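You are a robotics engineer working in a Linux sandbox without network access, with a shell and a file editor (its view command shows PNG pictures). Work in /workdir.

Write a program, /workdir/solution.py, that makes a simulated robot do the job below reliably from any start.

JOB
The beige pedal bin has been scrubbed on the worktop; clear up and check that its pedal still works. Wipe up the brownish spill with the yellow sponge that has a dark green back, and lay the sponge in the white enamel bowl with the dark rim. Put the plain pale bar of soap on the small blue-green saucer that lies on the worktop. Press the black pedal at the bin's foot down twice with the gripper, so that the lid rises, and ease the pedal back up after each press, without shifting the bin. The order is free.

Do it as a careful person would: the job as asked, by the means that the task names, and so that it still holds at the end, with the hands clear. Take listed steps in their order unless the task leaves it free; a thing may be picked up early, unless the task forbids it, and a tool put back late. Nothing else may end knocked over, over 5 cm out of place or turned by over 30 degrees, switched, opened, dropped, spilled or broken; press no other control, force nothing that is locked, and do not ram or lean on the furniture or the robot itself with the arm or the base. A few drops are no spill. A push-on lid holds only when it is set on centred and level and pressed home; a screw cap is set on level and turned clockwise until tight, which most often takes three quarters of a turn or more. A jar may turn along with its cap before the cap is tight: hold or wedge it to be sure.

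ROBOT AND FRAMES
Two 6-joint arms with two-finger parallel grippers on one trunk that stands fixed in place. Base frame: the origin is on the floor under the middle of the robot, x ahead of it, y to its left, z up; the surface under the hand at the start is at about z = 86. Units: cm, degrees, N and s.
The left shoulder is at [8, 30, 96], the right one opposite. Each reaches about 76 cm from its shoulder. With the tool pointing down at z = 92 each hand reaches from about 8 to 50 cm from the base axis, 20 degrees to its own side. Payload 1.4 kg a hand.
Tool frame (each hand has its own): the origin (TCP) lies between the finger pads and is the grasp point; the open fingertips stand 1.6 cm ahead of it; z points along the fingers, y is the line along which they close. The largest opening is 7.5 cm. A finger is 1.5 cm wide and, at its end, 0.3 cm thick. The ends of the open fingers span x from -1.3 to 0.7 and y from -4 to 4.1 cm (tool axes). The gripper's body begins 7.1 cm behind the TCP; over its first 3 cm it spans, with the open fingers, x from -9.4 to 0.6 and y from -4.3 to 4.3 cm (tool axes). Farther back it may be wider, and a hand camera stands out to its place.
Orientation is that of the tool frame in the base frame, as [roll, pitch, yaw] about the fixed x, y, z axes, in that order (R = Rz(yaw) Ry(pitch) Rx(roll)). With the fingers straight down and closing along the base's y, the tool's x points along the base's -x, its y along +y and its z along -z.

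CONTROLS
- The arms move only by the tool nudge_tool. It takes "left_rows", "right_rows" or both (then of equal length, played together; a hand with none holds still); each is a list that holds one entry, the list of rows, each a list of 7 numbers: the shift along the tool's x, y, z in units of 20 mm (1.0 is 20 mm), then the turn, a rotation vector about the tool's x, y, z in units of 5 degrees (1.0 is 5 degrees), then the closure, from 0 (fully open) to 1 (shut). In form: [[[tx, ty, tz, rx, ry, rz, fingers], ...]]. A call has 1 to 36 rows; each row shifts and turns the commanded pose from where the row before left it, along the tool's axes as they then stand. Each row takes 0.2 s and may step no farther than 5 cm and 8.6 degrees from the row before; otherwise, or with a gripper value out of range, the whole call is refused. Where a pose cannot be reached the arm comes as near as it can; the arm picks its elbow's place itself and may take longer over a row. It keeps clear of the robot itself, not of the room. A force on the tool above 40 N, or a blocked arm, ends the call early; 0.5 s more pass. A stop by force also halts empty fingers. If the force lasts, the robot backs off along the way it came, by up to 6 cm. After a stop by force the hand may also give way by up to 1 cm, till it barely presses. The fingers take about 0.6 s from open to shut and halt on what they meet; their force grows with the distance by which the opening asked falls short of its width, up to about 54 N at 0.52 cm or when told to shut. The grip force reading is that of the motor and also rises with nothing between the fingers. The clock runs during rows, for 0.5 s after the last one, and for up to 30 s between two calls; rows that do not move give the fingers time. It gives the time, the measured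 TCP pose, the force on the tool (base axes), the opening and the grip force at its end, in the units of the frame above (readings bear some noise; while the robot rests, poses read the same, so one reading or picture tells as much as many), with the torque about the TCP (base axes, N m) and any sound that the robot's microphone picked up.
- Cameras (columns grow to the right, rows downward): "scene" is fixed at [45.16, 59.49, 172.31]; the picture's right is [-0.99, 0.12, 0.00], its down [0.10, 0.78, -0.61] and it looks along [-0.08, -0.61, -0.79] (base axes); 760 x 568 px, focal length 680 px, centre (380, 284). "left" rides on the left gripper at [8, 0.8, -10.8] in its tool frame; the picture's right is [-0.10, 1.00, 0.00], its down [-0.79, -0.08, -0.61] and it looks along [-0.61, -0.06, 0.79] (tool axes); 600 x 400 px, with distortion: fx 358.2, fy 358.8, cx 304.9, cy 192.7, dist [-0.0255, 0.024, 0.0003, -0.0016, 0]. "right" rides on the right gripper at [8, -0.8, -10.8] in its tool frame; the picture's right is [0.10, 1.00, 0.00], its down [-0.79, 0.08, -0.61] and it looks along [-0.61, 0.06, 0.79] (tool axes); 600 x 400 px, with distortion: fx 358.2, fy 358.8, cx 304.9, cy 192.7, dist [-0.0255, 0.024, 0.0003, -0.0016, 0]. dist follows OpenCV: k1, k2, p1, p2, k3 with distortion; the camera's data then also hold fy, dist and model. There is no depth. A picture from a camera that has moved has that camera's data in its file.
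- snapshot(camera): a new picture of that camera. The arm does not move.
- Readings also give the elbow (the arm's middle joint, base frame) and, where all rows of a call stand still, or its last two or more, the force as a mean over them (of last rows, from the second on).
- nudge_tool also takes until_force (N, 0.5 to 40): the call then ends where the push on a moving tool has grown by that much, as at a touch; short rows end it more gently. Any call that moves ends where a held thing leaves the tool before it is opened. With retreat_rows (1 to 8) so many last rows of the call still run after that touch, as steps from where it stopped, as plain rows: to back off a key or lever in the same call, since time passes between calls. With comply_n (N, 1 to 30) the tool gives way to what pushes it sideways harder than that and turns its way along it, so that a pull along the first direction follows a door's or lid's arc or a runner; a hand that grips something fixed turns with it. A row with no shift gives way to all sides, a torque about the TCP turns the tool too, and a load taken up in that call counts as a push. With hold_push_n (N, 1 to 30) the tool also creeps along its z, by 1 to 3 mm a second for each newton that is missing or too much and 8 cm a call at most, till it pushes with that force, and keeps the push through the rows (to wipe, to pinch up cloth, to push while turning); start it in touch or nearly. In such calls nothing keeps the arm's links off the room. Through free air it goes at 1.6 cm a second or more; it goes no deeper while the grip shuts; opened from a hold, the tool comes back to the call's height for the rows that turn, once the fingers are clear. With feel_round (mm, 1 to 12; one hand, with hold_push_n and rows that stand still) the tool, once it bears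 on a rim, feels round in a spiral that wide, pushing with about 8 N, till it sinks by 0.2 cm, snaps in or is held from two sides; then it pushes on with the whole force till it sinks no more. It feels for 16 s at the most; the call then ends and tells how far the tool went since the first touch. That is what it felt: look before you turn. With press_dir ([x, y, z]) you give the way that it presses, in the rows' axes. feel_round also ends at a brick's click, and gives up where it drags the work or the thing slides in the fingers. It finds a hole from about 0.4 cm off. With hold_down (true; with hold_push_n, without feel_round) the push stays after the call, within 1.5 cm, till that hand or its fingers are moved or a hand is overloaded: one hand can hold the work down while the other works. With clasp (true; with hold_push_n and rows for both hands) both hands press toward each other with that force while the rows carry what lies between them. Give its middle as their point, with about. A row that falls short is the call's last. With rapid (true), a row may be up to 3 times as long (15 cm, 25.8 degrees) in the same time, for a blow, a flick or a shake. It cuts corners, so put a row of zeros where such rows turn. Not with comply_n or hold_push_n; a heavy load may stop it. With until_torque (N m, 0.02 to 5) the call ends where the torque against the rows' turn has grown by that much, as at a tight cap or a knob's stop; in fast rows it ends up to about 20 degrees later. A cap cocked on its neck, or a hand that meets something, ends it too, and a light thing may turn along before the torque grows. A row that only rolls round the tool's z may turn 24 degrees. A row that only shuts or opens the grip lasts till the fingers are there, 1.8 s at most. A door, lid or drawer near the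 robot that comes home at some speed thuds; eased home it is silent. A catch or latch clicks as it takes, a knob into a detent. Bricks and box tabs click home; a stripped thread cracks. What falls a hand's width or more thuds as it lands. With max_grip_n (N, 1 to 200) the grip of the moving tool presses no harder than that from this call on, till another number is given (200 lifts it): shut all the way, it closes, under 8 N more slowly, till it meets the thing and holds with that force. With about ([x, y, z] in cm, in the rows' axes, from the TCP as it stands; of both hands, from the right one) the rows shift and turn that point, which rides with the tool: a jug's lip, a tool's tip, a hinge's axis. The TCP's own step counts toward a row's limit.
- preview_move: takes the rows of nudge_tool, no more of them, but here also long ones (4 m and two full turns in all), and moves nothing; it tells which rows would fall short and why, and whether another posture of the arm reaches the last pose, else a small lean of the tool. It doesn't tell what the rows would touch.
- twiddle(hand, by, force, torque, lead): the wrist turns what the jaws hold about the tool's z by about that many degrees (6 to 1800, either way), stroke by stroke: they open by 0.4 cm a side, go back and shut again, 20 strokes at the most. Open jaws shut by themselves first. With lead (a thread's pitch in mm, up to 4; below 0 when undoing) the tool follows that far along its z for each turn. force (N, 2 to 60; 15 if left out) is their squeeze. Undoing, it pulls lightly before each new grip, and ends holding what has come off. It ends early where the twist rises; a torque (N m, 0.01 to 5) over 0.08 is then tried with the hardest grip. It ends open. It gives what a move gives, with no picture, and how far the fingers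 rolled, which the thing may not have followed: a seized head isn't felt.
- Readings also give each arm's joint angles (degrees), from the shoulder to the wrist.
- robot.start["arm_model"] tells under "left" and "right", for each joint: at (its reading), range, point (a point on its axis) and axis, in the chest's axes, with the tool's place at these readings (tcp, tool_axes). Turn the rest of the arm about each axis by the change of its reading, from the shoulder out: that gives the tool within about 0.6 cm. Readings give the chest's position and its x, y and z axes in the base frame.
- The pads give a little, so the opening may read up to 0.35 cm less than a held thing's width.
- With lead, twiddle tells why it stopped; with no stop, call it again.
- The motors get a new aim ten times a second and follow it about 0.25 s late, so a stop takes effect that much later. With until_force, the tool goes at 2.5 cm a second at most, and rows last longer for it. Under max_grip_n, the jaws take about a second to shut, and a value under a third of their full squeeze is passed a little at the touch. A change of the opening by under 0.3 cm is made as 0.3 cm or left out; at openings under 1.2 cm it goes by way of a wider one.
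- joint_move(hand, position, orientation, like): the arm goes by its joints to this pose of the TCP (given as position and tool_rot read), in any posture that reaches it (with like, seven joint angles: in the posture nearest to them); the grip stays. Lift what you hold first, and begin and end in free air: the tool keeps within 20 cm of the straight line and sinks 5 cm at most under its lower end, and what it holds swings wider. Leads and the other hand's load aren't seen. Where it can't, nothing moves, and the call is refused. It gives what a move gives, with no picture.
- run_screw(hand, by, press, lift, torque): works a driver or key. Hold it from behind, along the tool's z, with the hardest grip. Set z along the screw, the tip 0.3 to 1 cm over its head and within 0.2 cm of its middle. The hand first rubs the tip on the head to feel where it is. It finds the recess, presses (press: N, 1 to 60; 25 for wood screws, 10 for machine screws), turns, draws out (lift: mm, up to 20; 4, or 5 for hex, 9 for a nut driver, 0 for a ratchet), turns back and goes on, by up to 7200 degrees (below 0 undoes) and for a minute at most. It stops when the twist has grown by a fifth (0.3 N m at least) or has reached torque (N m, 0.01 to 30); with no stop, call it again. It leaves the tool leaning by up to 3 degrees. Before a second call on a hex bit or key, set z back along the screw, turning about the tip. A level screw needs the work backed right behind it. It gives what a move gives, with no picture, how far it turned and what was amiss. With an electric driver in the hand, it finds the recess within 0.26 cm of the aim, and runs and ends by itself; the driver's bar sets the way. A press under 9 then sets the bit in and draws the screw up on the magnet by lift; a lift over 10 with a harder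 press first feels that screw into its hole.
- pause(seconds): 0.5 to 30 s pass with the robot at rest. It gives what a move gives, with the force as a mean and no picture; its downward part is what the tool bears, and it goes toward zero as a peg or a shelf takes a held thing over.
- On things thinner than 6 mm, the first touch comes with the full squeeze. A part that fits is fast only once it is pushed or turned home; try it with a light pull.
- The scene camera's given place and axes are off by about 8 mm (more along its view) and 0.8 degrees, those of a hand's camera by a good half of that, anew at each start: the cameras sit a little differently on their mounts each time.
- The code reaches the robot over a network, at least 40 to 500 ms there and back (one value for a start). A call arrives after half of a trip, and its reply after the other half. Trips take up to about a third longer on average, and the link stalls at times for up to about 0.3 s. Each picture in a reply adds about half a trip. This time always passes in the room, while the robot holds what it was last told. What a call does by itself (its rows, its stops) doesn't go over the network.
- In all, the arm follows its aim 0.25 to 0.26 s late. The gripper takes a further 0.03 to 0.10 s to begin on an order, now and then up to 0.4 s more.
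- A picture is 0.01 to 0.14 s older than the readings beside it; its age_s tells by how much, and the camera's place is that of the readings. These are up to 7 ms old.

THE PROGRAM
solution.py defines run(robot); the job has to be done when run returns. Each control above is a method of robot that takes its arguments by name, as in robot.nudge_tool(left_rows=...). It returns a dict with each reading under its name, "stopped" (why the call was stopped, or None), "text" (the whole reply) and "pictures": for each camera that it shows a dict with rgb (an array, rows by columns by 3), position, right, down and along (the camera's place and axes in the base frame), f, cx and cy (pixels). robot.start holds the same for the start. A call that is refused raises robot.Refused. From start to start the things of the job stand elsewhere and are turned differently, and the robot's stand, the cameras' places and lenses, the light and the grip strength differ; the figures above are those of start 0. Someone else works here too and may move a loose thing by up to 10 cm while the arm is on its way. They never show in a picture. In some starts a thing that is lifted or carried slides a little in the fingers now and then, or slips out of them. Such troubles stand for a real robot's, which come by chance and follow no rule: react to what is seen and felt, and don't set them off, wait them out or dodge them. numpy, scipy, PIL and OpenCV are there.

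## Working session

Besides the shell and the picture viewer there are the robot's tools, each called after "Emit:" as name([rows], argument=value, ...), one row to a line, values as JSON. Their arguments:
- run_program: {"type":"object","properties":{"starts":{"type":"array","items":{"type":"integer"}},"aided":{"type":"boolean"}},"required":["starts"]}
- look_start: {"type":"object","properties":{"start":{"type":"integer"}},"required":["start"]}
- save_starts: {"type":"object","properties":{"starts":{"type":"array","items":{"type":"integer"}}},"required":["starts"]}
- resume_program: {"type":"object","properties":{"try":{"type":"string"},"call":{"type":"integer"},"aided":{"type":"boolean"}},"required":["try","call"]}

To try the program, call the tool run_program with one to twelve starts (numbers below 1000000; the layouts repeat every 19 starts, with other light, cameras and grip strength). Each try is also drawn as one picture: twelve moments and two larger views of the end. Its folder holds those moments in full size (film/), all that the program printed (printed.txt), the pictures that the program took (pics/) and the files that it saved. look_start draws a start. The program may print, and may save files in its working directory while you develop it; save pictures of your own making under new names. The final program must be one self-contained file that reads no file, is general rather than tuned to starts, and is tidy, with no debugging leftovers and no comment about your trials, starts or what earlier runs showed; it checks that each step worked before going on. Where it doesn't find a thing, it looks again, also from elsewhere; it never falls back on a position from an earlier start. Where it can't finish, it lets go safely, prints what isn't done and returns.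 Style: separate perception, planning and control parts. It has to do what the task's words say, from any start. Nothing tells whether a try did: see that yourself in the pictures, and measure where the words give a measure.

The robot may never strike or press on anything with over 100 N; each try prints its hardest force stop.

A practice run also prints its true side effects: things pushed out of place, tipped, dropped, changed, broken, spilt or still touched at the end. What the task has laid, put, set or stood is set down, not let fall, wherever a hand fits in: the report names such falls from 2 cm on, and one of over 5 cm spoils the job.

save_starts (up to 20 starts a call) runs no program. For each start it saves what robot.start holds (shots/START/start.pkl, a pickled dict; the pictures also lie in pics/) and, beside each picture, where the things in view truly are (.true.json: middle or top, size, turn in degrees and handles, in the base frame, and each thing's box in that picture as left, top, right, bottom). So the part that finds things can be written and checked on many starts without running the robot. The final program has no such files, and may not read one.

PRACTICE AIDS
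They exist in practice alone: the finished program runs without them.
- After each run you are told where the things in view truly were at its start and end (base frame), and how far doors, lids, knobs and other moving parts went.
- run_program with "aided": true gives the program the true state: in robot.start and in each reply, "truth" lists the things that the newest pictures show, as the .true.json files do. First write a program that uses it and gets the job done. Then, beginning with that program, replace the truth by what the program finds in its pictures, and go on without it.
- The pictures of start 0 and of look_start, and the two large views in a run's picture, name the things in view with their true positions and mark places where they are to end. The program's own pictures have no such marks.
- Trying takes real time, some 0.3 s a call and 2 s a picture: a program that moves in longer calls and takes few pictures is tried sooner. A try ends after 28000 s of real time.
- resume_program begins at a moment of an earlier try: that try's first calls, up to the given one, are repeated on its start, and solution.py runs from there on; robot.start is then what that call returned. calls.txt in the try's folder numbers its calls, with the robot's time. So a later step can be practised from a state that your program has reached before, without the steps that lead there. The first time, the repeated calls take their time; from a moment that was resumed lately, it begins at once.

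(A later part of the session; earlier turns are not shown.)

```bash
cd /workdir; cat src/c_planning.py
```

```text
# =============================================================================
# Planning
# =============================================================================

JOINT_LOW = np.array([-140, -80, 22, -86, -86, -115])
JOINT_HIGH = np.array([165, 112, 170, 86, 86, 115])
NEUTRAL = from_rpy(0, 160, 0)           # the tool's turn, relative to the arm's swing, that routes are reckoned from
WALLS = {name: np.vstack([chain(a, b, 9) for a, b in zip(section, section[1:])]) for name, section in {
    "bowl": ((0, 0.7), (4.3, 0.8), (5.5, 1.0), (6.5, 1.9), (7.4, 3.2), (8.3, 5.4)),
    "saucer": ((0, 0.8), (5.0, 0.9), (6.3, 1.05))}.items()}     # radius and height along a section
CLUTTER_HEIGHT = 6.0
MOUNT_RADIUS, MOUNT_HEIGHT = 7.5, 18.0  # the foot of an arm, which its own hand keeps clear of
INNER_RADIUS = 26.0                     # nearer to that foot a hand is not drawn in
GRIP_HEIGHT = {"soap": 2.4, "sponge": 2.4}      # of the TCP over a thing's foot
LOOK_RISE, AIM_RISE, PRESS_RISE = 7.0, 3.2, 3.0
SLIDE_ROOM = 2.0                        # kept free under a load, which may slide down in the fingers
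PEDAL_TRAVEL = 2.7
LOW_STEP, HIGH_STEP = 1.0, 5.1          # from the prop up to the working fingertip, at the ends of a rock
WIPE_RUN_OUT = 3.5


def joint_slack(posture):
    """Degrees by which the joint nearest to its limit stays inside."""
    return float(np.minimum(posture.joints - JOINT_LOW, JOINT_HIGH - posture.joints).min())


def box_distance(points, pose, size):
    beyond = np.abs(pose.inverse.carry(points) - [0, 0, size[2] / 2]) - np.array(size) / 2
    return np.linalg.norm(np.maximum(beyond, 0), axis=1) + np.minimum(beyond.max(axis=1), 0)


def drum_distance(points, centre, radius, height):
    beyond = np.c_[np.hypot(*(points - centre)[:, :2].T) - radius, points[:, 2] - TOP - height]
    return np.linalg.norm(np.maximum(beyond, 0), axis=1) + np.minimum(beyond.max(axis=1), 0)


def distance_to(thing, pose, points):
    if thing in WALLS:
        section = np.c_[np.hypot(*(points - pose.p)[:, :2].T), points[:, 2] - TOP]
        return np.linalg.norm(section[:, None] - WALLS[thing], axis=2).min(axis=1) - 0.15
    if thing == "bin":
        lid_tab = box_distance(points, pose @ Pose.flat([2, 0], 0, BIN_HEIGHT - 7), (6, 11, 10))
        return np.minimum(lid_tab, drum_distance(points, pose.carry([PEDAL_TO_BIN, 0, 0]), BIN_RADIUS + 0.3, BIN_HEIGHT + 25))
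    return box_distance(points, pose, MODELS[thing].size)


def load_balls(thing, in_tool):
    """Balls along the lower edges of a held thing, in the tool frame."""
    length, width, _ = MODELS[thing].size
    points = grid(length - 1, width - 1, 0.5, 6)
    return carry_balls(in_tool, np.c_[points, np.full(len(points), 0.5)])


def backed(pose, rise):
    """A tool pose raised, and drawn back the more the fingers are tilted."""
    return pose.shifted(rise * (UP - 0.7 * pose.R[:, 2] * [1, 1, 0]))


class Space:
    """Where one hand, with what it holds, may go."""

    def __init__(self, world, hand, gap=7.5, load=None, ignored=()):
        self.belief, self.clutter, self.hand = world.belief, world.clutter_distance, hand
        self.balls = np.vstack([hand_balls(hand, gap)] + ([] if load is None else [load]))
        self.own = len(hand_balls(hand, gap))
        things = {**self.belief.things, "bin": self.belief.pose("pedal")}
        self.things = {thing: pose for thing, pose in things.items() if pose and thing not in ignored}

    def slack(self, pose):
        return joint_slack(Posture(self.hand, self.belief.reading_for(self.hand, pose)))

    def clearance(self, pose, grounded=False):
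        """The least distance to anything; a grounded load may touch the worktop."""
        balls = np.vstack([carry_balls(pose, self.balls), Posture(self.hand, pose).balls])
        points, distances = balls[:, :3], balls[:, 2] - TOP
        if grounded:
            distances[self.own:len(self.balls)] = np.inf
        distances[:self.own] = np.minimum(distances[:self.own], drum_distance(points[:self.own], arm_base(self.hand), MOUNT_RADIUS, MOUNT_HEIGHT))
        for thing, place in self.things.items():
            distances = np.minimum(distances, distance_to(thing, place, points))
        distances = np.minimum(distances, np.hypot(self.clutter[cells_of(points)], np.maximum(points[:, 2] - TOP - CLUTTER_HEIGHT, 0)))
        return float((distances - balls[:, 3]).min())

    def allows(self, poses, margin=0.4, slack=5.0):
        return (all(self.slack(pose) >= slack for pose in poses)
                and all(self.clearance(pose, grounded=True) >= margin for pose in poses))

    def coordinates(self, pose):
        """Radius, swing, height and turn of a pose about the arm's own axis."""
        out = pose.p - arm_base(self.hand)
        swing = azimuth(out)
        return np.r_[np.hypot(*out[:2]), swing, pose.p[2], turn_vector(turn([0, 0, -swing]) @ pose.R @ NEUTRAL.T)]

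    def pose_at(self, coordinates):
        radius, swing, height = coordinates[:3]
        point = arm_base(self.hand) * [1, 1, 0] + radius * heading(swing) + height * UP
        return Pose(point, turn([0, 0, swing]) @ turn(coordinates[3:]) @ NEUTRAL)

    def raised(self, coordinates, rise, inward):
        """A via point above and behind a pose, drawn in till the arm reaches it."""
        via = coordinates + [0, 0, rise, 0, 0, 0]
        via[0] = max(via[0] - inward, min(via[0], INNER_RADIUS))
        while self.slack(self.pose_at(via)) < 3 and via[0] > INNER_RADIUS:
            via[0] -= 1.0
        return via

    def over(self, pose, rise):
        """A pose above another one that the arm reaches."""
        coordinates = self.coordinates(pose)
        return self.pose_at(self.raised(coordinates, rise, coordinates[0] - self.coordinates(backed(pose, rise))[0]))

    def unfolded(self, pose):
        """A pose taken out and up from the arm's foot, if it is cramped there."""
        lacking = max(INNER_RADIUS - self.coordinates(pose)[0], 0)
        return self.pose_at(self.coordinates(pose) + [lacking, 0, 0.55 * lacking, 0, 0, 0])

    def sweep(self, corners):
        """Poses about 2 cm apart along a line of coordinates."""
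        line = [corners[0]]
        for a, b in zip(corners, corners[1:]):
            length = np.linalg.norm((b - a) * [1, np.radians(max(a[0], b[0])), 1, 0.3, 0.3, 0.3])
            line.extend(chain(a, b, int(length / 2) + 2)[1:])
        return [self.pose_at(coordinates) for coordinates in line]

    def routes(self, first, last):
        """Lines of coordinates from one pose to another, the lowest and shortest first."""
        yield [first, last]
        for rise, inward in ((0, 6), (2, 0), (4, 0), (0, 12), (3, 6), (6, 2), (4, 12), (0, 20), (9, 6), (6, 20), (12, 14)):
            height = max(first[2], last[2]) + rise
            near, far = (self.raised(end, height - end[2], inward) for end in (first, last))
            yield from ([first, far, last], [first, near, last], [first, near, far, last])
        for radius, height in ((30, 97), (26, 103)):
            yield [first, *(np.r_[radius, end[1], height, 0, 0, 0] for end in (first, last)), last]

    def route(self, start, goal):
        """Poses that lead from start to goal clear of everything, or None."""
        ends = [(pose.p, self.clearance(pose) - 0.2) for pose in (start, goal)]
        least_slack = min(0.0, self.slack(start) - 1, self.slack(goal) - 1)

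        def safe(pose, wanted):
            needed = min(wanted, *(room + 0.1 * np.linalg.norm(pose.p - point) for point, room in ends))
            return self.clearance(pose) >= needed and self.slack(pose) >= least_slack

        for wanted in (1.5 + SLIDE_ROOM, 2.0, 1.0) if len(self.balls) > self.own else (2.0, 1.0):
            for corners in self.routes(self.coordinates(start), self.coordinates(goal)):
                poses = self.sweep(corners)
                if all(safe(pose, wanted) for pose in poses[2::3] + poses[1::3] + poses[::3]):
                    return poses
        return None


@dataclass(frozen=True)
class Hold:
    """A way to hold a block across its width."""
    thing: str
    hand: str
    tilt: float
    offset: float       # from the middle toward the near end

    @property
    def in_thing(self):
        return Pose.tool([-self.offset, 0, GRIP_HEIGHT[self.thing]], 0, self.tilt)

    @property
    def cost(self):
        return 0.02 * self.tilt + 0.3 * max(self.tilt - 48, 0) + 0.3 * self.offset ** 2


@dataclass(frozen=True)
class Grasp:
    """A hold from one end of a thing, perhaps leaning across it to gain reach."""
    hold: Hold
    bearing: float
    lean: float = 0.0

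    def tool_at(self, pose):
        frame = Pose.flat(pose.p, self.bearing + wrap(pose.yaw - self.bearing, 180), pose.p[2])
        tool = frame @ self.hold.in_thing
        return tool.twisted(np.r_[0.05 * abs(self.lean) * UP, self.lean * frame.R[:, 0]])


@dataclass(frozen=True)
class Press:
    """A way to work the pedal with one open finger; the other one can be propped on the worktop."""
    hand: str
    bearing: float      # from the prop toward the working finger, in the pedal's frame
    lean: float         # about the line through both
    side: int           # which finger works

    @property
    def tips(self):
        """The lowest corners of the working finger and of the prop, in the tool frame."""
        corner = -1.1 if self.lean * self.side > 0 else 0.5
        return np.array([[corner, 3.75 * self.side, 1.6], [corner, -4.05 * self.side, 1.6]])

    def tool_at(self, pedal, height=PEDAL_TOP, step=LOW_STEP):
        """With the working fingertip that high over the worktop, and the prop a step lower."""
        slope = np.degrees(np.arcsin(step / np.linalg.norm(self.tips[0] - self.tips[1])))
        axes = from_rpy(self.lean, -slope, self.bearing) @ from_rpy(180, 0, 90 * self.side)
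        spot = np.array([-0.4, -1.8 * heading(self.bearing)[1], height])
        return Pose.flat(pedal.p, pedal.yaw) @ Pose(spot - axes @ self.tips[0], axes)


def rest_height(thing, target, short):
    """How high the foot of a level thing rests that lies short of a dish's middle."""
    length, width, _ = MODELS[thing].size
    return float(np.interp(np.hypot(length / 2 + short, width / 2) - 0.3, *WALLS[target].T)) + 0.1


def approach(thing, in_tool, resting, rim=0.0):
    """The tool poses, over a rim of that height and down, by which a held thing is lowered to rest."""
    down = resting @ in_tool.inverse
    lowest = carry_balls(down, load_balls(thing, in_tool))[:, 2].min() - 0.5
    return backed(down, max(TOP + rim + 1.6 - lowest, AIM_RISE)), down


class Planner:
    """Chooses holds, places and strokes that the arms can reach without touching anything."""

    def __init__(self, world):
        self.world, self.belief = world, world.belief
        self.shunned = set()            # holds from which the camera didn't make the thing out

    def space(self, hand, **options):
        return Space(self.world, hand, **options)

    def holds(self, thing, offsets):
        holds = [Hold(thing, hand, tilt, offset) for hand, tilt, offset in product(SIDE, (10, 20, 28, 35, 40, 45, 49, 52), offsets)]
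        return sorted(holds, key=lambda hold: hold.cost)

    def can_take(self, grasp, pose):
        tool = grasp.tool_at(pose)
        return self.space(grasp.hold.hand, ignored=[grasp.hold.thing]).allows([tool, backed(tool, AIM_RISE)])

    def grasp(self, hold, pose, leans=(0,)):
        """A way to take a thing that lies at a pose, or None."""
        straight = azimuth(pose.p - arm_base(hold.hand))
        bearing = straight + wrap(pose.yaw - straight, 180)
        options = (Grasp(hold, bearing + flip, lean) for lean, flip in product(leans, (0, 180)))
        return next((grasp for grasp in options if self.can_take(grasp, pose)), None)

    def placing(self, hold, target, ease=0.0):
        """(cost, pose of the held thing) for laying it on the saucer or in the bowl, or None; ease narrows the margins."""
        thing, centre = hold.thing, self.belief.pose(target).p
        straight = azimuth(centre - arm_base(hold.hand))
        bare = self.space(hold.hand, gap=MODELS[thing].size[1] + 0.8, ignored=[thing])
        laden = self.space(hold.hand, load=load_balls(thing, hold.in_thing.inverse), ignored=[thing, target])
        options = []
        for short, nose_up, aside in product((0, 0.7, 1.4, 2.0), (-6, 0, 4, 8), (0, -15, 15, -30, 30)):
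            rest = rest_height(thing, target, short) + MODELS[thing].size[0] / 2 * abs(np.radians(nose_up))
            pose = Pose.of([*(centre - short * heading(straight + aside))[:2], TOP + rest, 0, -nose_up, straight + aside])
            slack = joint_slack(Posture(hold.hand, pose @ hold.in_thing))
            if slack > -1 - 8 * ease:
                options.append((0.7 * short ** 2 + 0.02 * nose_up ** 2 + 0.01 * abs(aside) + 0.15 * max(20 - slack, 0), pose))
        for cost, pose in sorted(options, key=lambda option: option[0]):
            above, tool = approach(thing, hold.in_thing.inverse, pose, MODELS[target].size[2])
            if (bare.clearance(tool) >= 0.3 - ease and bare.allows([above], 1.0 - ease, 1.0 - 8 * ease)
                    and laden.clearance(above) > 1.0 - ease):
                return cost, pose
        return None

    def strokes(self, hold, spill, ease=0.0):
        """(cost, poses of the sponge) that draw its face over all of a spill and back, or None; ease narrows the margins."""
        space = self.space(hold.hand, gap=6.0, load=load_balls("sponge", hold.in_thing.inverse), ignored=["sponge"])
        straight = azimuth(spill.mean(axis=0) - arm_base(hold.hand))
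        for run_out, aside in product((WIPE_RUN_OUT, WIPE_RUN_OUT - 1.5), (0, -15, 15, -30, 30, -50, 50)):
            frame = Pose.flat(spill.mean(axis=0), straight + aside)
            local = frame.inverse.carry(spill)
            low, high = local.min(axis=0), local.max(axis=0)
            spread = max((high[0] - low[0]) / 2 - 3.0, 0.7)
            near, far = (low[0] + high[0]) / 2 - spread, (low[0] + high[0]) / 2 + spread
            right, left = low[1] - run_out, high[1] + run_out
            poses = [frame @ Pose.flat(corner, 0, 0) for corner in ((near, right), (near, left), (far, left), (far, right))]
            tools = [pose @ hold.in_thing for pose in poses]
            between = [a.twisted(a.twist_to(b) / 2) for a, b in zip(tools, tools[1:] + tools[:1])]
            lifted = [tool.shifted(0.4 * UP) for tool in tools + between]
            if space.allows(lifted + [backed(tools[0], AIM_RISE)], margin=0.8 - ease, slack=8.0 - 8 * ease):
                return 0.01 * abs(aside) + WIPE_RUN_OUT - run_out + 0.08 * max(25 - min(map(space.slack, tools)), 0), poses
        return None

    def transfer(self, thing, use, offsets):
        """(grasp, None) if a grasp serves the use, else (grasp, pose to move the thing to first); or None."""
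        plans = ((hold, use(hold)) for hold in self.holds(thing, offsets))
        useful = sorted(((hold.cost + plan[0] + 2 * (hold in self.shunned), hold) for hold, plan in plans if plan), key=lambda pair: pair[0])
        if not useful:
            return None
        pose = self.belief.pose(thing)
        cost, direct = next(((cost, grasp) for cost, hold in useful for grasp in [self.grasp(hold, pose)] if grasp), (np.inf, None))
        if cost < useful[0][0] + 2.5:
            return direct, None
        return self.regrip(pose, [hold for _, hold in useful[:4]]) or (direct and (direct, None))

    def regrip(self, pose, wanted):
        """A grasp, and a pose to set the thing down at so that one of the wanted holds can take it."""
        thing = wanted[0].thing
        for leans in ((0,), (5, -5), (10, -10), (16, -16)):
            grasps = list(filter(None, (self.grasp(hold, pose, leans) for hold in self.holds(thing, (0, 1.5, 2.5)))))[:10]
            for second, spot in product(wanted if grasps else (), self.world.free_spots(thing, pose.p)[:40]):
                for aside in (0, -25, 25):
                    lying = Pose.flat(spot, azimuth(spot - arm_base(second.hand)) + aside)
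                    if self.grasp(second, lying):
                        for grasp in grasps:
                            down = self.grasp(grasp.hold, lying)
                            if down:
                                return grasp, down.tool_at(lying) @ grasp.hold.in_thing.inverse
        return None

    def pedal_press(self):
        """The press that bends the soft joints least and keeps clear of the bin, or None."""
        pedal, options = self.belief.pose("pedal"), []
        for way in product(SIDE, range(-75, 76, 15), (-30, -24, -18, -12, 12, 18, 24, 30), (1, -1)):
            press = Press(*way)
            ends = ((press.tool_at(pedal), 16, press.tips[0]), (press.tool_at(pedal, HIGH_STEP, HIGH_STEP), 12, press.tips.mean(axis=0)))
            if all(joint_slack(Posture(press.hand, tool)) > 10 for tool, _, _ in ends):
                bends = [tool.twist_to(Posture(press.hand, tool).pressing(-force * UP, point)) for tool, force, point in ends]
                options.append((max(np.linalg.norm(bend * [2, 2, 2, 1, 1, 1]) for bend in bends), press))
        for margin, (_, press) in product((1.6, 1.0), sorted(options, key=lambda option: option[0])):
            heights = ((PEDAL_TOP + PRESS_RISE, LOW_STEP), (PEDAL_TOP, LOW_STEP), (LOW_STEP + 2, LOW_STEP), (HIGH_STEP + 2, HIGH_STEP))
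            if self.space(press.hand, ignored=["pedal"]).allows([press.tool_at(pedal, *pair) for pair in heights], margin, 6.0):
                return press
        return None


def park_pose(hand):
    """Out of the way, beside the robot."""
    swing = 70 * SIDE[hand]
    return Pose.tool(arm_base(hand) + 25 * heading(swing) + 6 * UP, swing, 25)


def survey_pose(hand, swing, distance=0.0):
    """High and near the robot, with the camera looking out over the worktop, or at a place that far away."""
    return Pose.tool(arm_base(hand) + np.clip(distance - 22, 27, 38) * heading(swing) + 11 * UP, swing, np.interp(distance, [45, 60], [18, 26]))
```

```bash
cd /workdir; cat src/d_control.py; cat src/z_dev.py
```

```text
# =============================================================================
# Control
# =============================================================================

FAST, CARRYING, GENTLE, EASING, CREEPING = 15.0, 9.0, 4.0, 0.4, 0.12       # cm a second
ROW_TIME, MOST_ROWS = 0.2, 36
GRIP_FORCE = {"soap": 35, "sponge": 6}
HELD_GAP = {"soap": (4.7, 6.2), "sponge": (1.0, 6.9)}


class Trouble(Exception):
    """A step didn't go as planned."""


class Arm:
    """One arm: its readings, the pose that it was last told to take, and what it holds."""

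    def __init__(self, robot, hand):
        self.robot, self.hand = robot, hand
        self.closure = 0.0
        self.load, self.in_tool, self.taken_from = None, None, None
        self.astray = False             # whether the last move ended far from its aim
        self.read(robot.start)
        self.aim = self.reading

    def read(self, reply):
        self.reading = Pose.of([*reply[self.hand + "_position"], *reply[self.hand + "_tool_rot"]])
        self.gap = reply[self.hand + "_finger_gap"]
        self.force = np.array(reply[self.hand + "_ft_force"])

    @property
    def lag(self):
        """How far the tool stays above its aim; it grows as the tool bears on something."""
        return self.reading.p[2] - self.aim.p[2]

    def send(self, poses, leeway=3.5, **options):
        """Plays one row for each pose; the tool may end that far from the last one."""
        for first in range(0, len(poses), MOST_ROWS):
            line = [self.aim, *poses[first:first + MOST_ROWS]]
            steps = [a.inverse @ b for a, b in zip(line, line[1:])]
            rows = [[*(step.p / 2).tolist(), *(turn_vector(step.R) / 5).tolist(), self.closure] for step in steps]
            try:
                reply = self.robot.nudge_tool(**{self.hand + "_rows": [rows]}, **options)
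            except self.robot.Refused as refusal:
                raise Trouble(f"a move was refused: {refusal}") from refusal
            self.read(reply)
            cut_short = reply["stopped"] or "out of reach" in reply["text"]
            self.aim = self.reading if cut_short else line[-1]
            if self.load and ("left the tool" in reply["text"] or self.gap < HELD_GAP[self.load][0]):
                thing, self.load = self.load, None
                raise Trouble(f"the {thing} slipped out of the fingers")
            if reply["stopped"]:
                raise Trouble(f"the {self.hand} arm was stopped: {reply['stopped']}")
            if cut_short:
                break
        was_astray, self.astray = self.astray, np.linalg.norm(self.reading.twist_to(poses[-1]) * [1, 1, 1, 0.3, 0.3, 0.3]) > leeway
        if self.astray:
            if was_astray:              # the robot has given up the old aim
                self.aim = self.reading
            raise Trouble(f"the {self.hand} arm didn't get where it was sent")

    def follow(self, poses, speed, **options):
        """Leads the aim through poses, starting and ending softly."""
        line = [self.aim, *poses]
        twists = [a.twist_to(b) for a, b in zip(line, line[1:])]
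        run = np.cumsum([0] + [max(np.linalg.norm(twist[:3]) / (speed * ROW_TIME), np.linalg.norm(twist[3:]) / 5.5, 1e-6) for twist in twists])
        time = np.linspace(0, 1, int(np.ceil(run[-1])) + 1)[1:]
        marks = np.interp(run[-1] * time ** 2 * (3 - 2 * time), run, np.arange(len(run)))
        legs = np.minimum(marks.astype(int), len(twists) - 1)
        self.send([line[leg].twisted(twists[leg] * (mark - leg)) for mark, leg in zip(marks, legs)], **options)

    def step_to(self, goal, **options):
        """Moves the aim by what the reading lacks, which makes up for sag and friction."""
        self.follow([self.aim.twisted(self.reading.twist_to(goal))], GENTLE, **options)

    def grip(self, closure, force=200):
        self.closure = closure
        self.send([self.aim] * 3, max_grip_n=force)

    def sink(self, depth, step=0.5, firmness=0.55, clear=-np.inf):
        """Goes on down till something bears the tool; tells whether anything did.

        Sticking joints feel like a light touch, so only a firm one counts on the part of the way that should be clear.
        """
        free, start = self.lag, self.reading.p[2]
        for _ in range(int(np.ceil(depth / step))):
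            self.follow([self.aim.shifted(-step * UP)], GENTLE)
            if self.lag > free + (firmness if start - self.reading.p[2] > clear else 1.6):
                return True
        return False


class Treadle:
    """Works a pedal that a fingertip has just touched.

    The pedal pushes back the harder the higher it gets, more than a soft arm can
    hold, so it is let up by rocking the hand on the other finger, which stands
    on the worktop.
    """

    MOST_FORCE, ROCKING_FORCE = 21.0, 12.0

    def __init__(self, arm, tips, reading_at):
        self.arm, self.tips, self.reading_at = arm, tips, reading_at
        self.sag = reading_at(PEDAL_TOP, LOW_STEP).twist_to(arm.aim)
        self.top = arm.reading.carry(tips[0])

    @property
    def sunk(self):
        return self.top[2] - self.arm.reading.carry(self.tips[0])[2]

    def aim_at(self, height, step, force, propped=0.0):
        """The aim for a force of which a share goes through the prop."""
        posture = Posture(self.arm.hand, self.reading_at(height, step).twisted(self.sag))
        return posture.pressing(-force * UP, [1 - propped, propped] @ self.tips)

    def bear(self, *stance):
        self.arm.follow([self.aim_at(*stance)], GENTLE, leeway=np.inf)

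    def press(self):
        """Pushes harder till the pedal gives, then deeper till it meets its stop; tells whether it got there."""
        force, depth = 6.5, 0.0
        while force < self.MOST_FORCE and depth < PEDAL_TRAVEL + 1 and apart(self.arm.reading.carry(self.tips[0]), self.top) < 1.5:
            before = self.sunk
            if before > depth + 0.4 or before > PEDAL_TRAVEL - 0.2:
                depth += 0.5
            else:
                force += 1.5
            self.bear(PEDAL_TOP - depth, LOW_STEP, force)
            if self.sunk > PEDAL_TRAVEL - 0.2 and self.sunk - before < 0.2:
                return True
        return False

    def ease_up(self):
        """Sets the prop down and rocks the working finger up, at a creep where the lid comes home."""
        self.bear(LOW_STEP, LOW_STEP, self.ROCKING_FORCE, 0.6)
        slow = PEDAL_TOP - 1.0
        steps = np.r_[np.arange(LOW_STEP, slow, EASING * ROW_TIME), np.arange(slow, HIGH_STEP, CREEPING * ROW_TIME)]
        shares = np.interp(steps, [LOW_STEP, PEDAL_TOP], [0.6, 0.35])
        self.arm.send([self.aim_at(step, step, self.ROCKING_FORCE, share) for step, share in zip(steps, shares)], leeway=np.inf)
        self.bear(HIGH_STEP, HIGH_STEP, 0.0)


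# ---- development only
import pickle, functools, traceback, time as _time
_NAMES={'pedal':'pedal','bowl':'corn basin','saucer':'saucer','sponge':'sponge','soap':'olive soap bar'}
_LOG=[]; _REC=[]; _JOB=[None]; _T=[0.0]; _N=[0]
def _log(*a): _LOG.append('%5.1f '%_T[0]+' '.join(map(str,a)))
def _r(x,n=1): return np.round(np.asarray(x,float),n).tolist()
class _Robot:
    def __init__(s,r): s._r=r; s.start=r.start; s.Refused=r.Refused; _REC.append(('start',{},r.start))
    def __getattr__(s,name):
        def call(**k):
            rep=getattr(s._r,name)(**k); _N[0]+=1; _T[0]=rep.get('time',_T[0]); _REC.append((name,k,rep))
            if name=='nudge_tool':
                h='left' if 'left_rows' in k else 'right'; a=_JOB[0].arms[h]; p=Pose.of([*rep[h+'_position'],*rep[h+'_tool_rot']])
                extra=[l for l in rep['text'].split('\n') if l and not l.startswith(('left','right','chest','time'))]
                q=a.aim
                for row in k[h+'_rows'][0]: q=q@Pose(np.array(row[:3])*2,turn(np.array(row[3:6])*5))
                _log(f'  #{_N[0]} {h[0]} n{len(k[h+"_rows"][0])}',_r(p.p,2),'lag',_r(q.twist_to(p)[:3],2),_r(q.twist_to(p)[3:]),'f',rep[h+'_ft_force'],'gap',rep[h+'_finger_gap'],rep[h+'_gripper_force'],extra or '')
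            return rep
        return call
def _truth_errors(job):
    T={t['name']:t for t in _REC[-1][2].get('truth',[])}; o=''
    for n,k in _NAMES.items():
        if k in T and job.belief.pose(n): o+=f' {n}{_r((job.belief.pose(n).p-T[k]["centre"])[:2])}'
    return o
def _short(x):
    if isinstance(x,Pose): return f'{_r(x.p)}b{azimuth(x.R[:,1])-90:.0f}t{np.degrees(np.arccos(np.clip(-x.R[2,2],-1,1))):.0f}'
    if isinstance(x,Arm): return x.hand
    if isinstance(x,(Grasp,Hold,str,int,float,bool,set)) or x is None: return str(x)
    if isinstance(x,(tuple,list)): return '('+' '.join(_short(y) for y in x[:6])+')'
    return '.'
def _wrap(cls,name):
    f=getattr(cls,name)
    @functools.wraps(f)
    def g(s,*a,**k):
        if name=='look':
            r=f(s,*a,**k); _log(f'#{_N[0]} look',a[0],sorted(r[1]),' '.join(f'{n}{_r(s.belief.pose(n).values[[0,1,2,5]])}' for n in sorted(r[1])),'| err' if 'truth' in _REC[-1][2] else '',_truth_errors(s)); return r
        _log(name,*map(_short,a))
        try: r=f(s,*a,**k)
        except Trouble as t:
            if not getattr(t,'logged',0): _log('TROUBLE',t); t.logged=1
            raise
        if r is not None: _log(name,'->',_short(r))
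        return r
    setattr(cls,name,g)
for _n,_f in list(vars(Job).items()):
    if callable(_f) and _n not in ('__init__','tool','space','use','park','run','follow','attempt','soap_on_saucer','glances'): _wrap(Job,_n)
for _n in ('leftovers','sponge_in_bowl','sponge_hangs_on','lid_moved','find_spills','locate_load','vacant'):
    def _w(f,n):
        def g(s,*a):
            r=f(s,*a)
            if n=='find_spills': _log(n,[(_r(q.mean(0)[:2]),len(q)*CELL**2) for q in s.spills])
            elif n=='locate_load': _log(n,'slide',_r(np.linalg.norm(r.p-a[2].p)))
            elif n=='vacant': r and _log('VACANT',a[1])
            else: _log(n,'=>',r)
            return r
        return g
    setattr(World,_n,_w(getattr(World,_n),_n))
def run(robot):
    job=_JOB[0]=Job(_Robot(robot)); t0=_time.process_time()
    try: (globals().get('experiment') or Job.run)(job)
    except Exception: print(traceback.format_exc()[-900:]); _log(traceback.format_exc())
    open('log.txt','w').write('\n'.join(_LOG)+'\n'); pickle.dump(_REC,open('rec.pkl','wb'))
    print('cpu %.0f'%(_time.process_time()-t0),'heard',[r['heard'] for _,_,r in _REC if r.get('heard')],[l[:100] for l in _LOG if 'TROUBLE' in l][:6])
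```

```bash
cd /workdir; cat src/e_job.py
```

```text
# =============================================================================
# The job
# =============================================================================

SURVEY_SWINGS = (-45, -15, 20)          # toward the arm's own side
ATTEMPTS = 6
MOST_SLIDE = 1.4                        # a thing that has slid farther in the fingers is gripped anew


class Job:
    def __init__(self, robot):
        self.robot = robot
        self.arms = {hand: Arm(robot, hand) for hand in SIDE}
        self.world = World()
        self.belief = self.world.belief
        self.planner = Planner(self.world)
        self.sought = set(MODELS)       # things that pictures are searched for
        self.presses = 0

    # ---- Looking

    def look(self, camera):
        """Takes a picture; returns its view and the things that it shows."""
        picture = self.robot.snapshot(camera=camera)["pictures"][camera]
        view = self.world.open_view(camera, picture, self.arms)
        for arm in self.arms.values():
            if arm.load and arm.hand == camera:
                arm.in_tool = self.world.locate_load(view, arm.load, arm.in_tool)
        held = [arm.load for arm in self.arms.values()]
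        return view, self.world.recognise(view, [thing for thing in MODELS if thing in self.sought and thing not in held])

    def look_toward(self, point, hand):
        """Takes a picture of a place from high up."""
        arm = self.use(hand)
        self.travel(arm, survey_pose(hand, azimuth(point - arm_base(hand)), apart(point, arm_base(hand))))
        return self.look(hand)

    def glances(self, point, hand):
        """Pictures of a place from one side after another, each taken only when it is asked for."""
        yield self.look_toward(point, hand)
        yield self.look("scene")
        yield self.look_toward(point, other_hand(hand))

    def survey(self, shift=0):
        """Looks over the whole worktop with all three cameras; returns the top views."""
        for arm in self.arms.values():
            self.park(arm)
        views = [self.look("scene")[0]]
        for hand, swing in product(SIDE, SURVEY_SWINGS):
            self.travel(self.use(hand), survey_pose(hand, (swing + shift) * SIDE[hand]))
            views.append(self.look(hand)[0])
        tops = [self.world.top_view(view) for view in views]
        self.world.map_worktop(tops)
        return tops

    def find(self, *things):
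        """Makes sure that things are known, by looking again if need be."""
        for look in (lambda: self.look("scene"), self.survey, lambda: self.survey(-12)):
            if self.world.lost & set(things):
                look()
        missing = self.world.lost & set(things)
        if missing:
            raise Trouble(f"found no {' and no '.join(sorted(missing))}")

    # ---- Moving

    def tool(self, arm):
        return self.belief.true_pose(arm.hand, arm.reading)

    def space(self, arm):
        load = load_balls(arm.load, arm.in_tool) if arm.load else None
        return self.planner.space(arm.hand, gap=arm.gap, load=load, ignored=[arm.load])

    def follow(self, arm, poses, speed, **options):
        arm.follow([self.belief.reading_for(arm.hand, pose) for pose in poses], speed, **options)

    def travel(self, arm, goal):
        route = self.space(arm).route(self.tool(arm), goal)
        if route is None:
            raise Trouble(f"the {arm.hand} hand has no free way")
        self.follow(arm, route[1:], CARRYING if arm.load else FAST)

    def step_to(self, arm, goal, **options):
        arm.step_to(self.belief.reading_for(arm.hand, goal), **options)

    def rise(self, arm, height, speed=GENTLE):
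        """Goes up and back the way a hand comes down."""
        tool, space = self.tool(arm), self.space(arm)
        self.follow(arm, [space.over(tool, part * height) for part in (0.5, 1.0)], speed)

    def park(self, arm):
        if np.linalg.norm(self.tool(arm).p - park_pose(arm.hand).p) > 4:
            self.travel(arm, park_pose(arm.hand))

    def use(self, hand):
        """The arm of that name, with the other one out of its way."""
        self.park(self.arms[other_hand(hand)])
        return self.arms[hand]

    # ---- Handling

    def line_up(self, arm, grasp):
        """Brings the open fingers just over a thing; returns False if it has moved too far for this grasp."""
        thing = grasp.hold.thing
        self.travel(arm, self.space(arm).over(grasp.tool_at(self.belief.pose(thing)), LOOK_RISE))
        sighted = False
        for looks in range(5):
            before = self.belief.pose(thing)
            sighted |= thing in self.look(arm.hand)[1]
            if looks and not sighted:
                self.planner.shunned.add(grasp.hold)
                self.world.lost.add(thing)
            if thing in self.world.lost:
                raise Trouble(f"the {thing} isn't where it was")
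            pose = self.belief.pose(thing)
            if apart(before.p, pose.p) > 2.5 or abs(wrap(before.yaw - pose.yaw, 180)) > 15:
                self.rise(arm, 2.0)
                return False
            goal = backed(grasp.tool_at(pose), AIM_RISE)
            miss = self.tool(arm).twist_to(goal)
            if np.linalg.norm(miss[:3]) < 1.2 and abs(miss[:3] @ goal.R[:, 1]) < 0.35 and abs(miss[5]) < 3:
                break
            if miss[2] < -2:
                self.step_to(arm, backed(goal, 1.2))
            self.step_to(arm, goal)
        return True

    def pick(self, arm, grasp):
        """Takes up the thing over which the fingers are lined up."""
        thing = grasp.hold.thing
        pose = self.belief.pose(thing)
        goal = grasp.tool_at(pose)
        self.step_to(arm, backed(goal, 1.5))
        self.step_to(arm, goal)
        if self.tool(arm).p[2] > goal.p[2] + 0.7:
            raise Trouble(f"the fingers didn't get down beside the {thing}")
        arm.grip(1.0, GRIP_FORCE[thing])
        if not HELD_GAP[thing][0] < arm.gap < HELD_GAP[thing][1]:
            raise Trouble(f"the fingers shut to {arm.gap} cm and don't hold the {thing}")
        upright = Grasp(grasp.hold, grasp.bearing).tool_at(pose)
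        miss = upright.inverse.carry(self.tool(arm).p) * [1, 0, 1]
        gripped = grasp.hold.in_thing.inverse.shifted(-miss)
        arm.load, arm.in_tool, arm.taken_from = thing, gripped, upright @ gripped
        self.world.handled.add(thing)
        self.world.lost.add(thing)
        self.rise(arm, AIM_RISE + SLIDE_ROOM)
        self.look(arm.hand)
        if np.linalg.norm(arm.in_tool.p - gripped.p) > MOST_SLIDE:
            raise Trouble(f"the {thing} slid in the fingers")

    def bring(self, arm, resting, rim=0.0):
        """Carries the load to above the pose at which it is to rest, and looks how it is held now."""
        above, _ = approach(arm.load, arm.in_tool, resting, rim)
        self.travel(arm, self.space(arm).over(above, SLIDE_ROOM))
        self.look(arm.hand)

    def lower(self, arm, resting, rim=0.0):
        """Comes down with the load till it rests."""
        above, down = approach(arm.load, arm.in_tool, resting, rim)
        self.follow(arm, [above], GENTLE)
        self.step_to(arm, down.twisted(down.twist_to(above) * 1.2 / (above.p[2] - down.p[2])))
        if not arm.sink(4.5, clear=self.tool(arm).p[2] - down.p[2] - 0.4) and self.tool(arm).p[2] > down.p[2]:
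            raise Trouble(f"the {arm.load} didn't come to rest")

    def let_go(self, arm):
        """Opens the fingers and backs off; what they held is expected right there."""
        thing, down = arm.load, self.tool(arm)
        if thing:
            pose = down @ arm.in_tool
            self.belief.reset(thing, [1.2, 1.2, 0.4, 4.0, 4.0, 10.0], Pose.flat(pose.p, pose.yaw, max(pose.p[2], TOP)).values)
            self.world.lost.discard(thing)
        arm.load = None
        arm.grip(0.0)
        self.rise(arm, LOOK_RISE)
        for _ in range(3):
            view, _ = self.look(arm.hand)
            if thing != "sponge" or not self.world.sponge_hangs_on(view, arm.in_tool):
                break
            self.follow(arm, [down], GENTLE)
            arm.sink(1.5)
            self.rise(arm, LOOK_RISE, FAST)

    def set_down(self, arm, resting):
        self.bring(arm, resting)
        self.lower(arm, resting)
        self.let_go(arm)

    def take_for(self, thing, use, offsets):
        """Takes a thing in a hold that serves a use, setting it down on the way if need be."""
        for _ in range(ATTEMPTS):
            plan = self.planner.transfer(thing, use, offsets)
            if not plan:
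                raise Trouble(f"no hand can take the {thing} for this")
            grasp, stopover = plan
            arm = self.use(grasp.hold.hand)
            if self.line_up(arm, grasp):
                self.pick(arm, grasp)
                if stopover is None:
                    return arm, grasp.hold
                self.set_down(arm, stopover)
        raise Trouble(f"got no good hold of the {thing}")

    def lay(self, thing, target, offsets):
        """Lays a thing on the saucer or in the bowl; returns the hand that did it."""
        arm, hold = self.take_for(thing, lambda hold: self.planner.placing(hold, target), offsets)
        rim = MODELS[target].size[2]
        self.look("scene")
        for _ in range(3):
            before = self.belief.pose(target)
            plan = self.planner.placing(hold, target) or self.planner.placing(hold, target, ease=0.5)
            if not plan:
                raise Trouble(f"the {target} is out of reach")
            self.bring(arm, plan[1], rim)
            self.look("scene")
            if target in self.world.lost:
                raise Trouble(f"the {target} isn't where it was")
            shift = (self.belief.pose(target).p - before.p) * [1, 1, 0]
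            if np.linalg.norm(shift) < 1.0:
                break
        self.lower(arm, plan[1].shifted(shift), rim)
        self.let_go(arm)
        return arm.hand

    def recover(self):
        """Puts back what is still held and brings the hands up, after a step went wrong."""
        for arm in self.arms.values():
            with suppress(Trouble):
                if arm.load:
                    self.set_down(arm, arm.taken_from)
            with suppress(Trouble):
                if arm.load:
                    arm.sink(14.0, clear=self.tool(arm).carry(arm.in_tool.p)[2] - TOP - 0.4)
            with suppress(Trouble):
                if arm.closure or self.tool(arm).p[2] < TOP + LOOK_RISE:
                    self.let_go(arm)

    # ---- The steps

    def soap_on_saucer(self):
        soap, saucer = self.belief.pose("soap"), self.belief.pose("saucer")
        return apart(soap.p, saucer.p) < 2.8 and soap.R[2, 2] > 0.97

    def put_soap_on_saucer(self):
        self.find("soap", "saucer")
        if not self.soap_on_saucer():
            hand, unseen = self.lay("soap", "saucer", (0, 1.2, 2.2, 2.8)), {"soap", "saucer"}
            for _, seen in self.glances(self.belief.pose("saucer").p, hand):
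                unseen -= seen
                if not unseen:
                    break
            else:
                self.world.lost |= unseen
                raise Trouble("the soap isn't seen on the saucer")
        if not self.soap_on_saucer():
            raise Trouble("the soap lies off the saucer's middle")
        self.sought.remove("soap")

    def wipe(self, spill):
        """Draws the sponge over a spill and leaves it beside the place; returns the hand that did it."""
        arm, hold = self.take_for("sponge", lambda hold: self.planner.strokes(hold, spill), (0, 1.0))
        plan = self.planner.strokes(hold, spill) or self.planner.strokes(hold, spill, ease=0.5)
        if not plan:
            raise Trouble("the spill is out of reach")
        self.bring(arm, plan[1][0])
        self.lower(arm, plan[1][0])
        first, *others = (pose @ arm.in_tool.inverse for pose in plan[1])
        depth = self.belief.reading_for(arm.hand, first).p[2] - arm.aim.p[2] + 0.1
        for corner in (*others, first):
            self.follow(arm, [corner.shifted(-depth * UP)], GENTLE, leeway=8.0)
        self.step_to(arm, self.tool(arm).shifted(0.3 * UP), leeway=8.0)
        self.let_go(arm)
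        return arm.hand

    def is_wiped(self, spill, hand):
        for view, _ in self.glances(spill.mean(axis=0), hand):
            stained, shown = self.world.leftovers(view, spill)
            if stained or shown > 0.7:
                break
        return not stained

    def wipe_spill(self):
        if not self.world.spills:
            self.world.find_spills(self.survey(-12))
        if not self.world.spills:
            raise Trouble("found no spill")
        for spill in list(self.world.spills):
            self.find("sponge")
            if not self.is_wiped(spill, self.wipe(spill)):
                raise Trouble("some of the spill is left")
            self.world.spills.pop(0)

    def sponge_in_bowl(self, hand):
        glances = self.glances(self.belief.pose("bowl").p, hand)
        return any("bowl" in seen and self.world.sponge_in_bowl(view) for view, seen in glances)

    def put_sponge_in_bowl(self):
        self.find("bowl")
        bowl = self.belief.pose("bowl").p
        maybe_there = "sponge" in self.world.lost or apart(self.belief.pose("sponge").p, bowl) < BOWL_RADIUS
        if not (maybe_there and self.sponge_in_bowl(nearer_hand(bowl))):
            self.find("sponge")
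            if not self.sponge_in_bowl(self.lay("sponge", "bowl", (0, 1.2, 2.2, 3.2))):
                self.world.lost.add("sponge")
                raise Trouble("the sponge isn't seen in the bowl")
        self.sought.remove("sponge")

    def press_once(self, arm, press):
        """Presses the pedal to its stop, watches the lid rise and eases the pedal up."""
        pedal = self.belief.pose("pedal")
        for height in (2.4, 1.4, 0.6):
            self.step_to(arm, press.tool_at(pedal, PEDAL_TOP + height))
        if not arm.sink(2.1, step=0.3, firmness=0.3):
            raise Trouble("the finger missed the pedal")
        shut, _ = self.look("scene")
        treadle = Treadle(arm, press.tips, lambda height, step: self.belief.reading_for(arm.hand, press.tool_at(pedal, height, step)))
        down = treadle.press()
        raised, _ = self.look("scene")
        treadle.ease_up()
        self.follow(arm, [press.tool_at(pedal, HIGH_STEP + 2, HIGH_STEP), press.tool_at(pedal, PEDAL_TOP + PRESS_RISE)], GENTLE)
        if not down:
            raise Trouble("the pedal didn't go all the way down")
        if self.world.lid_moved(shut, raised) is False:
            raise Trouble("the lid didn't rise")
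        self.presses += 1

    def press_pedal(self):
        self.find("pedal")
        press = self.planner.pedal_press()
        if press is None:
            raise Trouble("no hand reaches the pedal")
        arm = self.use(press.hand)
        self.travel(arm, press.tool_at(self.belief.pose("pedal"), PEDAL_TOP + PRESS_RISE))
        while self.presses < 2:
            self.look(arm.hand)
            self.press_once(arm, press)
        self.park(arm)

    def attempt(self, step):
        """Repeats a step till it works; returns what last went wrong if it never does."""
        for _ in range(ATTEMPTS):
            try:
                step()
                return None
            except Trouble as trouble:
                failure = trouble
                self.recover()
        return failure

    def get_ready(self):
        for arm in self.arms.values():
            if self.tool(arm).p[2] < TOP + LOOK_RISE:
                self.follow(arm, [self.space(arm).unfolded(self.tool(arm))], CARRYING)
                self.rise(arm, TOP + 11.5 - self.tool(arm).p[2], CARRYING)
        self.world.find_spills(self.survey())

    def stand_clear(self):
        for arm in self.arms.values():
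            self.park(arm)

    def run(self):
        steps = (("the look over the worktop", self.get_ready), ("putting the soap on the saucer", self.put_soap_on_saucer),
                 ("wiping up the spill", self.wipe_spill), ("laying the sponge in the bowl", self.put_sponge_in_bowl),
                 ("pressing the pedal twice", self.press_pedal), ("taking the hands away", self.stand_clear))
        for name, step in steps:
            failure = self.attempt(step)
            if failure:
                print(f"Not done: {name} ({failure}).")


def run(robot):
    Job(robot).run()
```

```bash
cd /workdir; cat tmp/t_tr.py tmp/t_tr2.py; cat tmp/all.sh; cat tmp/x_fault.py; cat tmp/ends.py; cat tmp/lg.sh; cat tmp/t_mc.py | head -60
```

```text
exec(open('/workdir/tmp/rp.py').read())
import glob
NAMES={'pedal':'pedal','bowl':'corn basin','saucer':'saucer','sponge':'sponge','soap':'olive soap bar'}
__name__='x'; exec(open('/workdir/tmp/t_open.py').read())
out=[]; cur={}
def stats(view,model,m):
    camera=view.camera(m.values); along=outline_marks(outline(view,camera,m.pose.carry(model.parts[0]))); scale=view.scale(camera,m.pose.p)
    outward=along-along.mean(0); beyond=along+outward/np.linalg.norm(outward,axis=1,keepdims=True)*(3+0.4*scale)
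    vis=sample(view.open,beyond)>0.99
    pts,nor=view.edges(model.colour); off,_=outline_distance(view,camera,model,m.pose,pts); gate=max(0.25*scale,2)
    near=np.abs(off)<3*scale
    return dict(sup=m.support,sur=m.surprise,vis=vis.mean(),bey=sample(view.colours[model.colour],beyond[vis]).mean() if vis.any() else 0,expl=(np.abs(off[near])<gate).mean(),scale=scale)
ot=Belief.track
def track(s,view,thing):
    m=ot(s,view,thing)
    if m and thing in('soap','sponge','saucer'):
        T=cur['T'].get(NAMES[thing]); out.append(dict(run=cur['d'],i=cur['i'],cam=view.name,thing=thing,err=apart(m.pose.p,T['centre']) if T else -1,z=T['centre'][2] if T else 0,**stats(view,MODELS[thing],m)))
    return m
Belief.track=track
ol=World.locate_load
def ll(s,view,thing,in_tool):
    tool, model = s.belief.true_pose(view.name, view.carrier), MODELS[thing]
    m=s.belief.try_at(view, model, tool @ in_tool, Belief.HELD)
    out.append(dict(run=cur['d'],i=cur['i'],cam='held',thing=thing,err=0,z=0,**(stats(view,model,m) if m else dict(sup=0,sur=0,vis=0,bey=0,expl=0,scale=0))))
    return ol(s,view,thing,in_tool)
World.locate_load=ll
for d in sorted(glob.glob(sys.argv[1]))[int(sys.argv[2])::2]:
    def hook(i,v,W,arms,T): cur.update(d=d[5:],i=i,T=T)
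    try: openloop(d,hook=hook)
    except Exception as ex: print(d,ex)
pickle.dump(out,open(f'tmp/tr{sys.argv[2]}.pkl','wb'))
import pickle,numpy as np
o=pickle.load(open('tmp/tr0.pkl','rb'))+pickle.load(open('tmp/tr1.pkl','rb'))
f=lambda r:' '.join(f'{k}={v:.2f}' if isinstance(v,(float,np.floating)) else str(v) for k,v in r.items())
for th in('soap','sponge','saucer'):
  for kind in('scene','hand','held'):
    a=[r for r in o if r['thing']==th and (r['cam'] if r['cam'] in('scene','held') else 'hand')==kind]
    if not a: continue
    print(th,kind,len(a),*[f"{k}{np.round(np.percentile([r[k] for r in a],q),2).tolist()}" for k,q in(('sup',[0,2,50]),('sur',[50,90,98,100]),('bey',[50,90,98,100]),('expl',[0,2,10,50]),('err',[50,98,100]))])
for r in o:
    if r['bey']>0.25 or r['err']>2.7 or r['sur']>13 or (r['cam']=='held' and r['sup']<0.35): print(f(r))
#!/bin/bash
export OMP_NUM_THREADS=1
python3 tmp/ends.py "runs/$1_*"
python3 tmp/slide.py "runs/$1_*" | awk '{m=0; for(i=5;i<=NF;i++){split($i,a,"/"); if(a[2]<-0.6||a[2]>0.9||a[1]>1.3)m=1}; if(m)print}' | cut -c1-200
python3 tmp/moved.py "runs/$1_*" | grep -v '\[\]$'
python3 tmp/rel.py "runs/$1_*" | awk '{split($NF,a,"@"); if(a[2]>0.9) print}'
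for d in runs/$1_*; do echo -n "${d#runs/}: "; grep -h -E 'TROUBLE|VACANT|find_spills|leftovers => .True|lid_moved => [FN]|locate_load slide [1-9]|locate_load slide 0.[1-9]|set_down' $d/log.txt | cut -c1-120 | tr '\n' ';'; echo; done
# dev only: fault injection, chosen by layout
_BOWLS={(68.3,-24.9):0,(71.3,-12.1):1,(79.0,-17.4):2,(79.0,-24.7):3,(65.9,-11.1):4,(69.4,-19.2):5,(64.9,-11.2):6,(74.0,-18.3):7,(71.0,-35.8):8,(68.6,-17.7):9,(68.5,-18.3):10,(73.2,-34.1):11,(65.3,-21.9):12,(72.7,-16.1):13,(70.2,-7.4):14,(74.9,-26.8):16,(69.3,-27.2):17,(72.0,-22.8):18}
_MODES=MODES_HERE
def experiment(job):
    c=[t for t in job.robot.start['truth'] if t['name']=='corn basin'][0]['centre']
    mode=_MODES.get(_BOWLS[min(_BOWLS,key=lambda b:apart(b,c))],()); print('MODE',mode)
    count=[0]; travel=Job.travel
    def faulty(s,arm,goal):
        if arm.load:
            count[0]+=1
            for m in mode:
                if m[0]=='drop' and m[1]==count[0]:
                    route=s.space(arm).route(s.tool(arm),goal); k=max(2,int(len(route)*m[2]))
                    s.follow(arm,route[1:k],CARRYING); _log('INJECT drop')
                    s.robot.nudge_tool(**{arm.hand+'_rows':[[[0]*6+[0.0]]*2]})
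                    s.robot.nudge_tool(**{arm.hand+'_rows':[[[0]*6+[1.0]]*6]})
                    arm.send([arm.aim]*2)
                    raise Trouble('injection failed')
        return travel(s,arm,goal)
    Job.travel=faulty
    transfer=Planner.transfer; done=set()
    def forced(s,thing,use,offsets):
        r=transfer(s,thing,use,offsets)
        if ('regrip',thing) in mode and thing not in done and r and r[1] is None:
            done.add(thing); pose=s.belief.pose(thing); spots=s.world.free_spots
            s.world.free_spots=lambda t,n:[p for p in spots(t,n) if apart(p,n)>7]
            r=s.regrip(pose,[r[0].hold]) or r; del s.world.free_spots; _log('INJECT regrip',r[1] is not None)
        return r
    Planner.transfer=forced
    job.run()
# first and last film frame round the true spill for each run
import sys,glob,pickle,cv2,numpy as np
ims=[]
for d in sorted(glob.glob(sys.argv[1]),key=lambda s:int(s.split('start')[1])):
    fs=sorted(glob.glob(d+'/film/*.png')); a,b=cv2.imread(fs[1]),cv2.imread(fs[-1])
    import json
    j=json.load(open(sorted(glob.glob(d+'/pics/*scene.json'))[0]))
    st=int(d.split('start')[1])%19
    T={t['name']:t for t in pickle.load(open(f'shots/{st}/start.pkl','rb')).get('truth',[])} or {t['name']:t for f in glob.glob(f'shots/{st}/pics/*.true.json') for t in (lambda x:x if isinstance(x,list) else x['things'])(json.load(open(f)))}
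    p=np.array(T['pedal']['centre'] if 'pedal' in T else np.array(T['pedal bin']['centre'])-[15,0,0])*[1,1,0]+[6,-37,86]
    l=np.array([j['right'],j['down'],j['along']])@(p-j['position']); s=a.shape[1]/(2*j['cx']); u,v=((l[:2]/l[2]*j['f']+[j['cx'],j['cy']])*s).astype(int); r=int(30*j['f']/l[2]*s)
    c=lambda im:cv2.resize(cv2.copyMakeBorder(im,r,r,r,r,0)[v+r//4:v+2*r-r//4,u:u+2*r],(320,240),interpolation=cv2.INTER_CUBIC)
    im=c(b); cv2.putText(im,d.split('start')[1],(5,22),0,.7,(0,0,255),2); ims.append(im)
while len(ims)%4: ims.append(ims[0]*0)
cv2.imwrite('tmp/v.png',np.vstack([np.hstack(ims[i:i+4]) for i in range(0,len(ims),4)]))
#!/bin/bash
# lg.sh dir from to
sed 's/, /,/g' /workdir/runs/$1/log.txt | grep -v -E ' step_to| travel| rise| take_for|pick ->' | awk -v a=${2:-0} -v b=${3:-9999} '$1+0>=a && $1+0<=b' | sed 's/| err.*//' | cut -c1-${4:-200}
__name__='x'; exec(open('/workdir/tmp/t_plan.py').read())
# the soap (or another thing) is moved by up to 10 cm and turned
thing=sys.argv[1]; part=int(sys.argv[2]); N=int(sys.argv[3]); rng=np.random.default_rng(part)
use={'soap':lambda P,W:(lambda h:P.placing(h,'saucer')),'sponge':lambda P,W:(lambda h:P.strokes(h,W.spill))}[thing]
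for i in range(part,19,2):
    o=[]
    for k in range(N):
        T,W=world(i); B=W.belief; p=B.pose(thing)
        while True:
            q=Pose.flat(p.p+rng.uniform(5,10)*heading(rng.uniform(0,360)),p.yaw+rng.uniform(-40,40))
            pts=q.carry(grid(*MODELS[thing].size[:2],1.0))
            if all(distance_to(t,B.pose('pedal' if t=='bin' else t),pts).min()>1 for t in [*MODELS,'bin'] if t!=thing) and q.p[0]>T['pedal'].p[0]-16 and W.clutter_distance[cells_of(pts)].min()>1: break
        B.reset(thing,Belief.LYING,q.values); P=Planner(W); t0=time.process_time()
        r=P.transfer(thing,use(P,W),(0,1.2,2.2,2.8) if thing=='soap' else (0,1.0))
        o.append(('NONE%s'%np.round(q.values[[0,1,5]]).tolist() if not r else 'd' if r[1] is None else 'R%d'%r[0].lean)+('(%.0fs)'%(time.process_time()-t0) if time.process_time()-t0>5 else ''))
    print(i,*o,flush=True)
```

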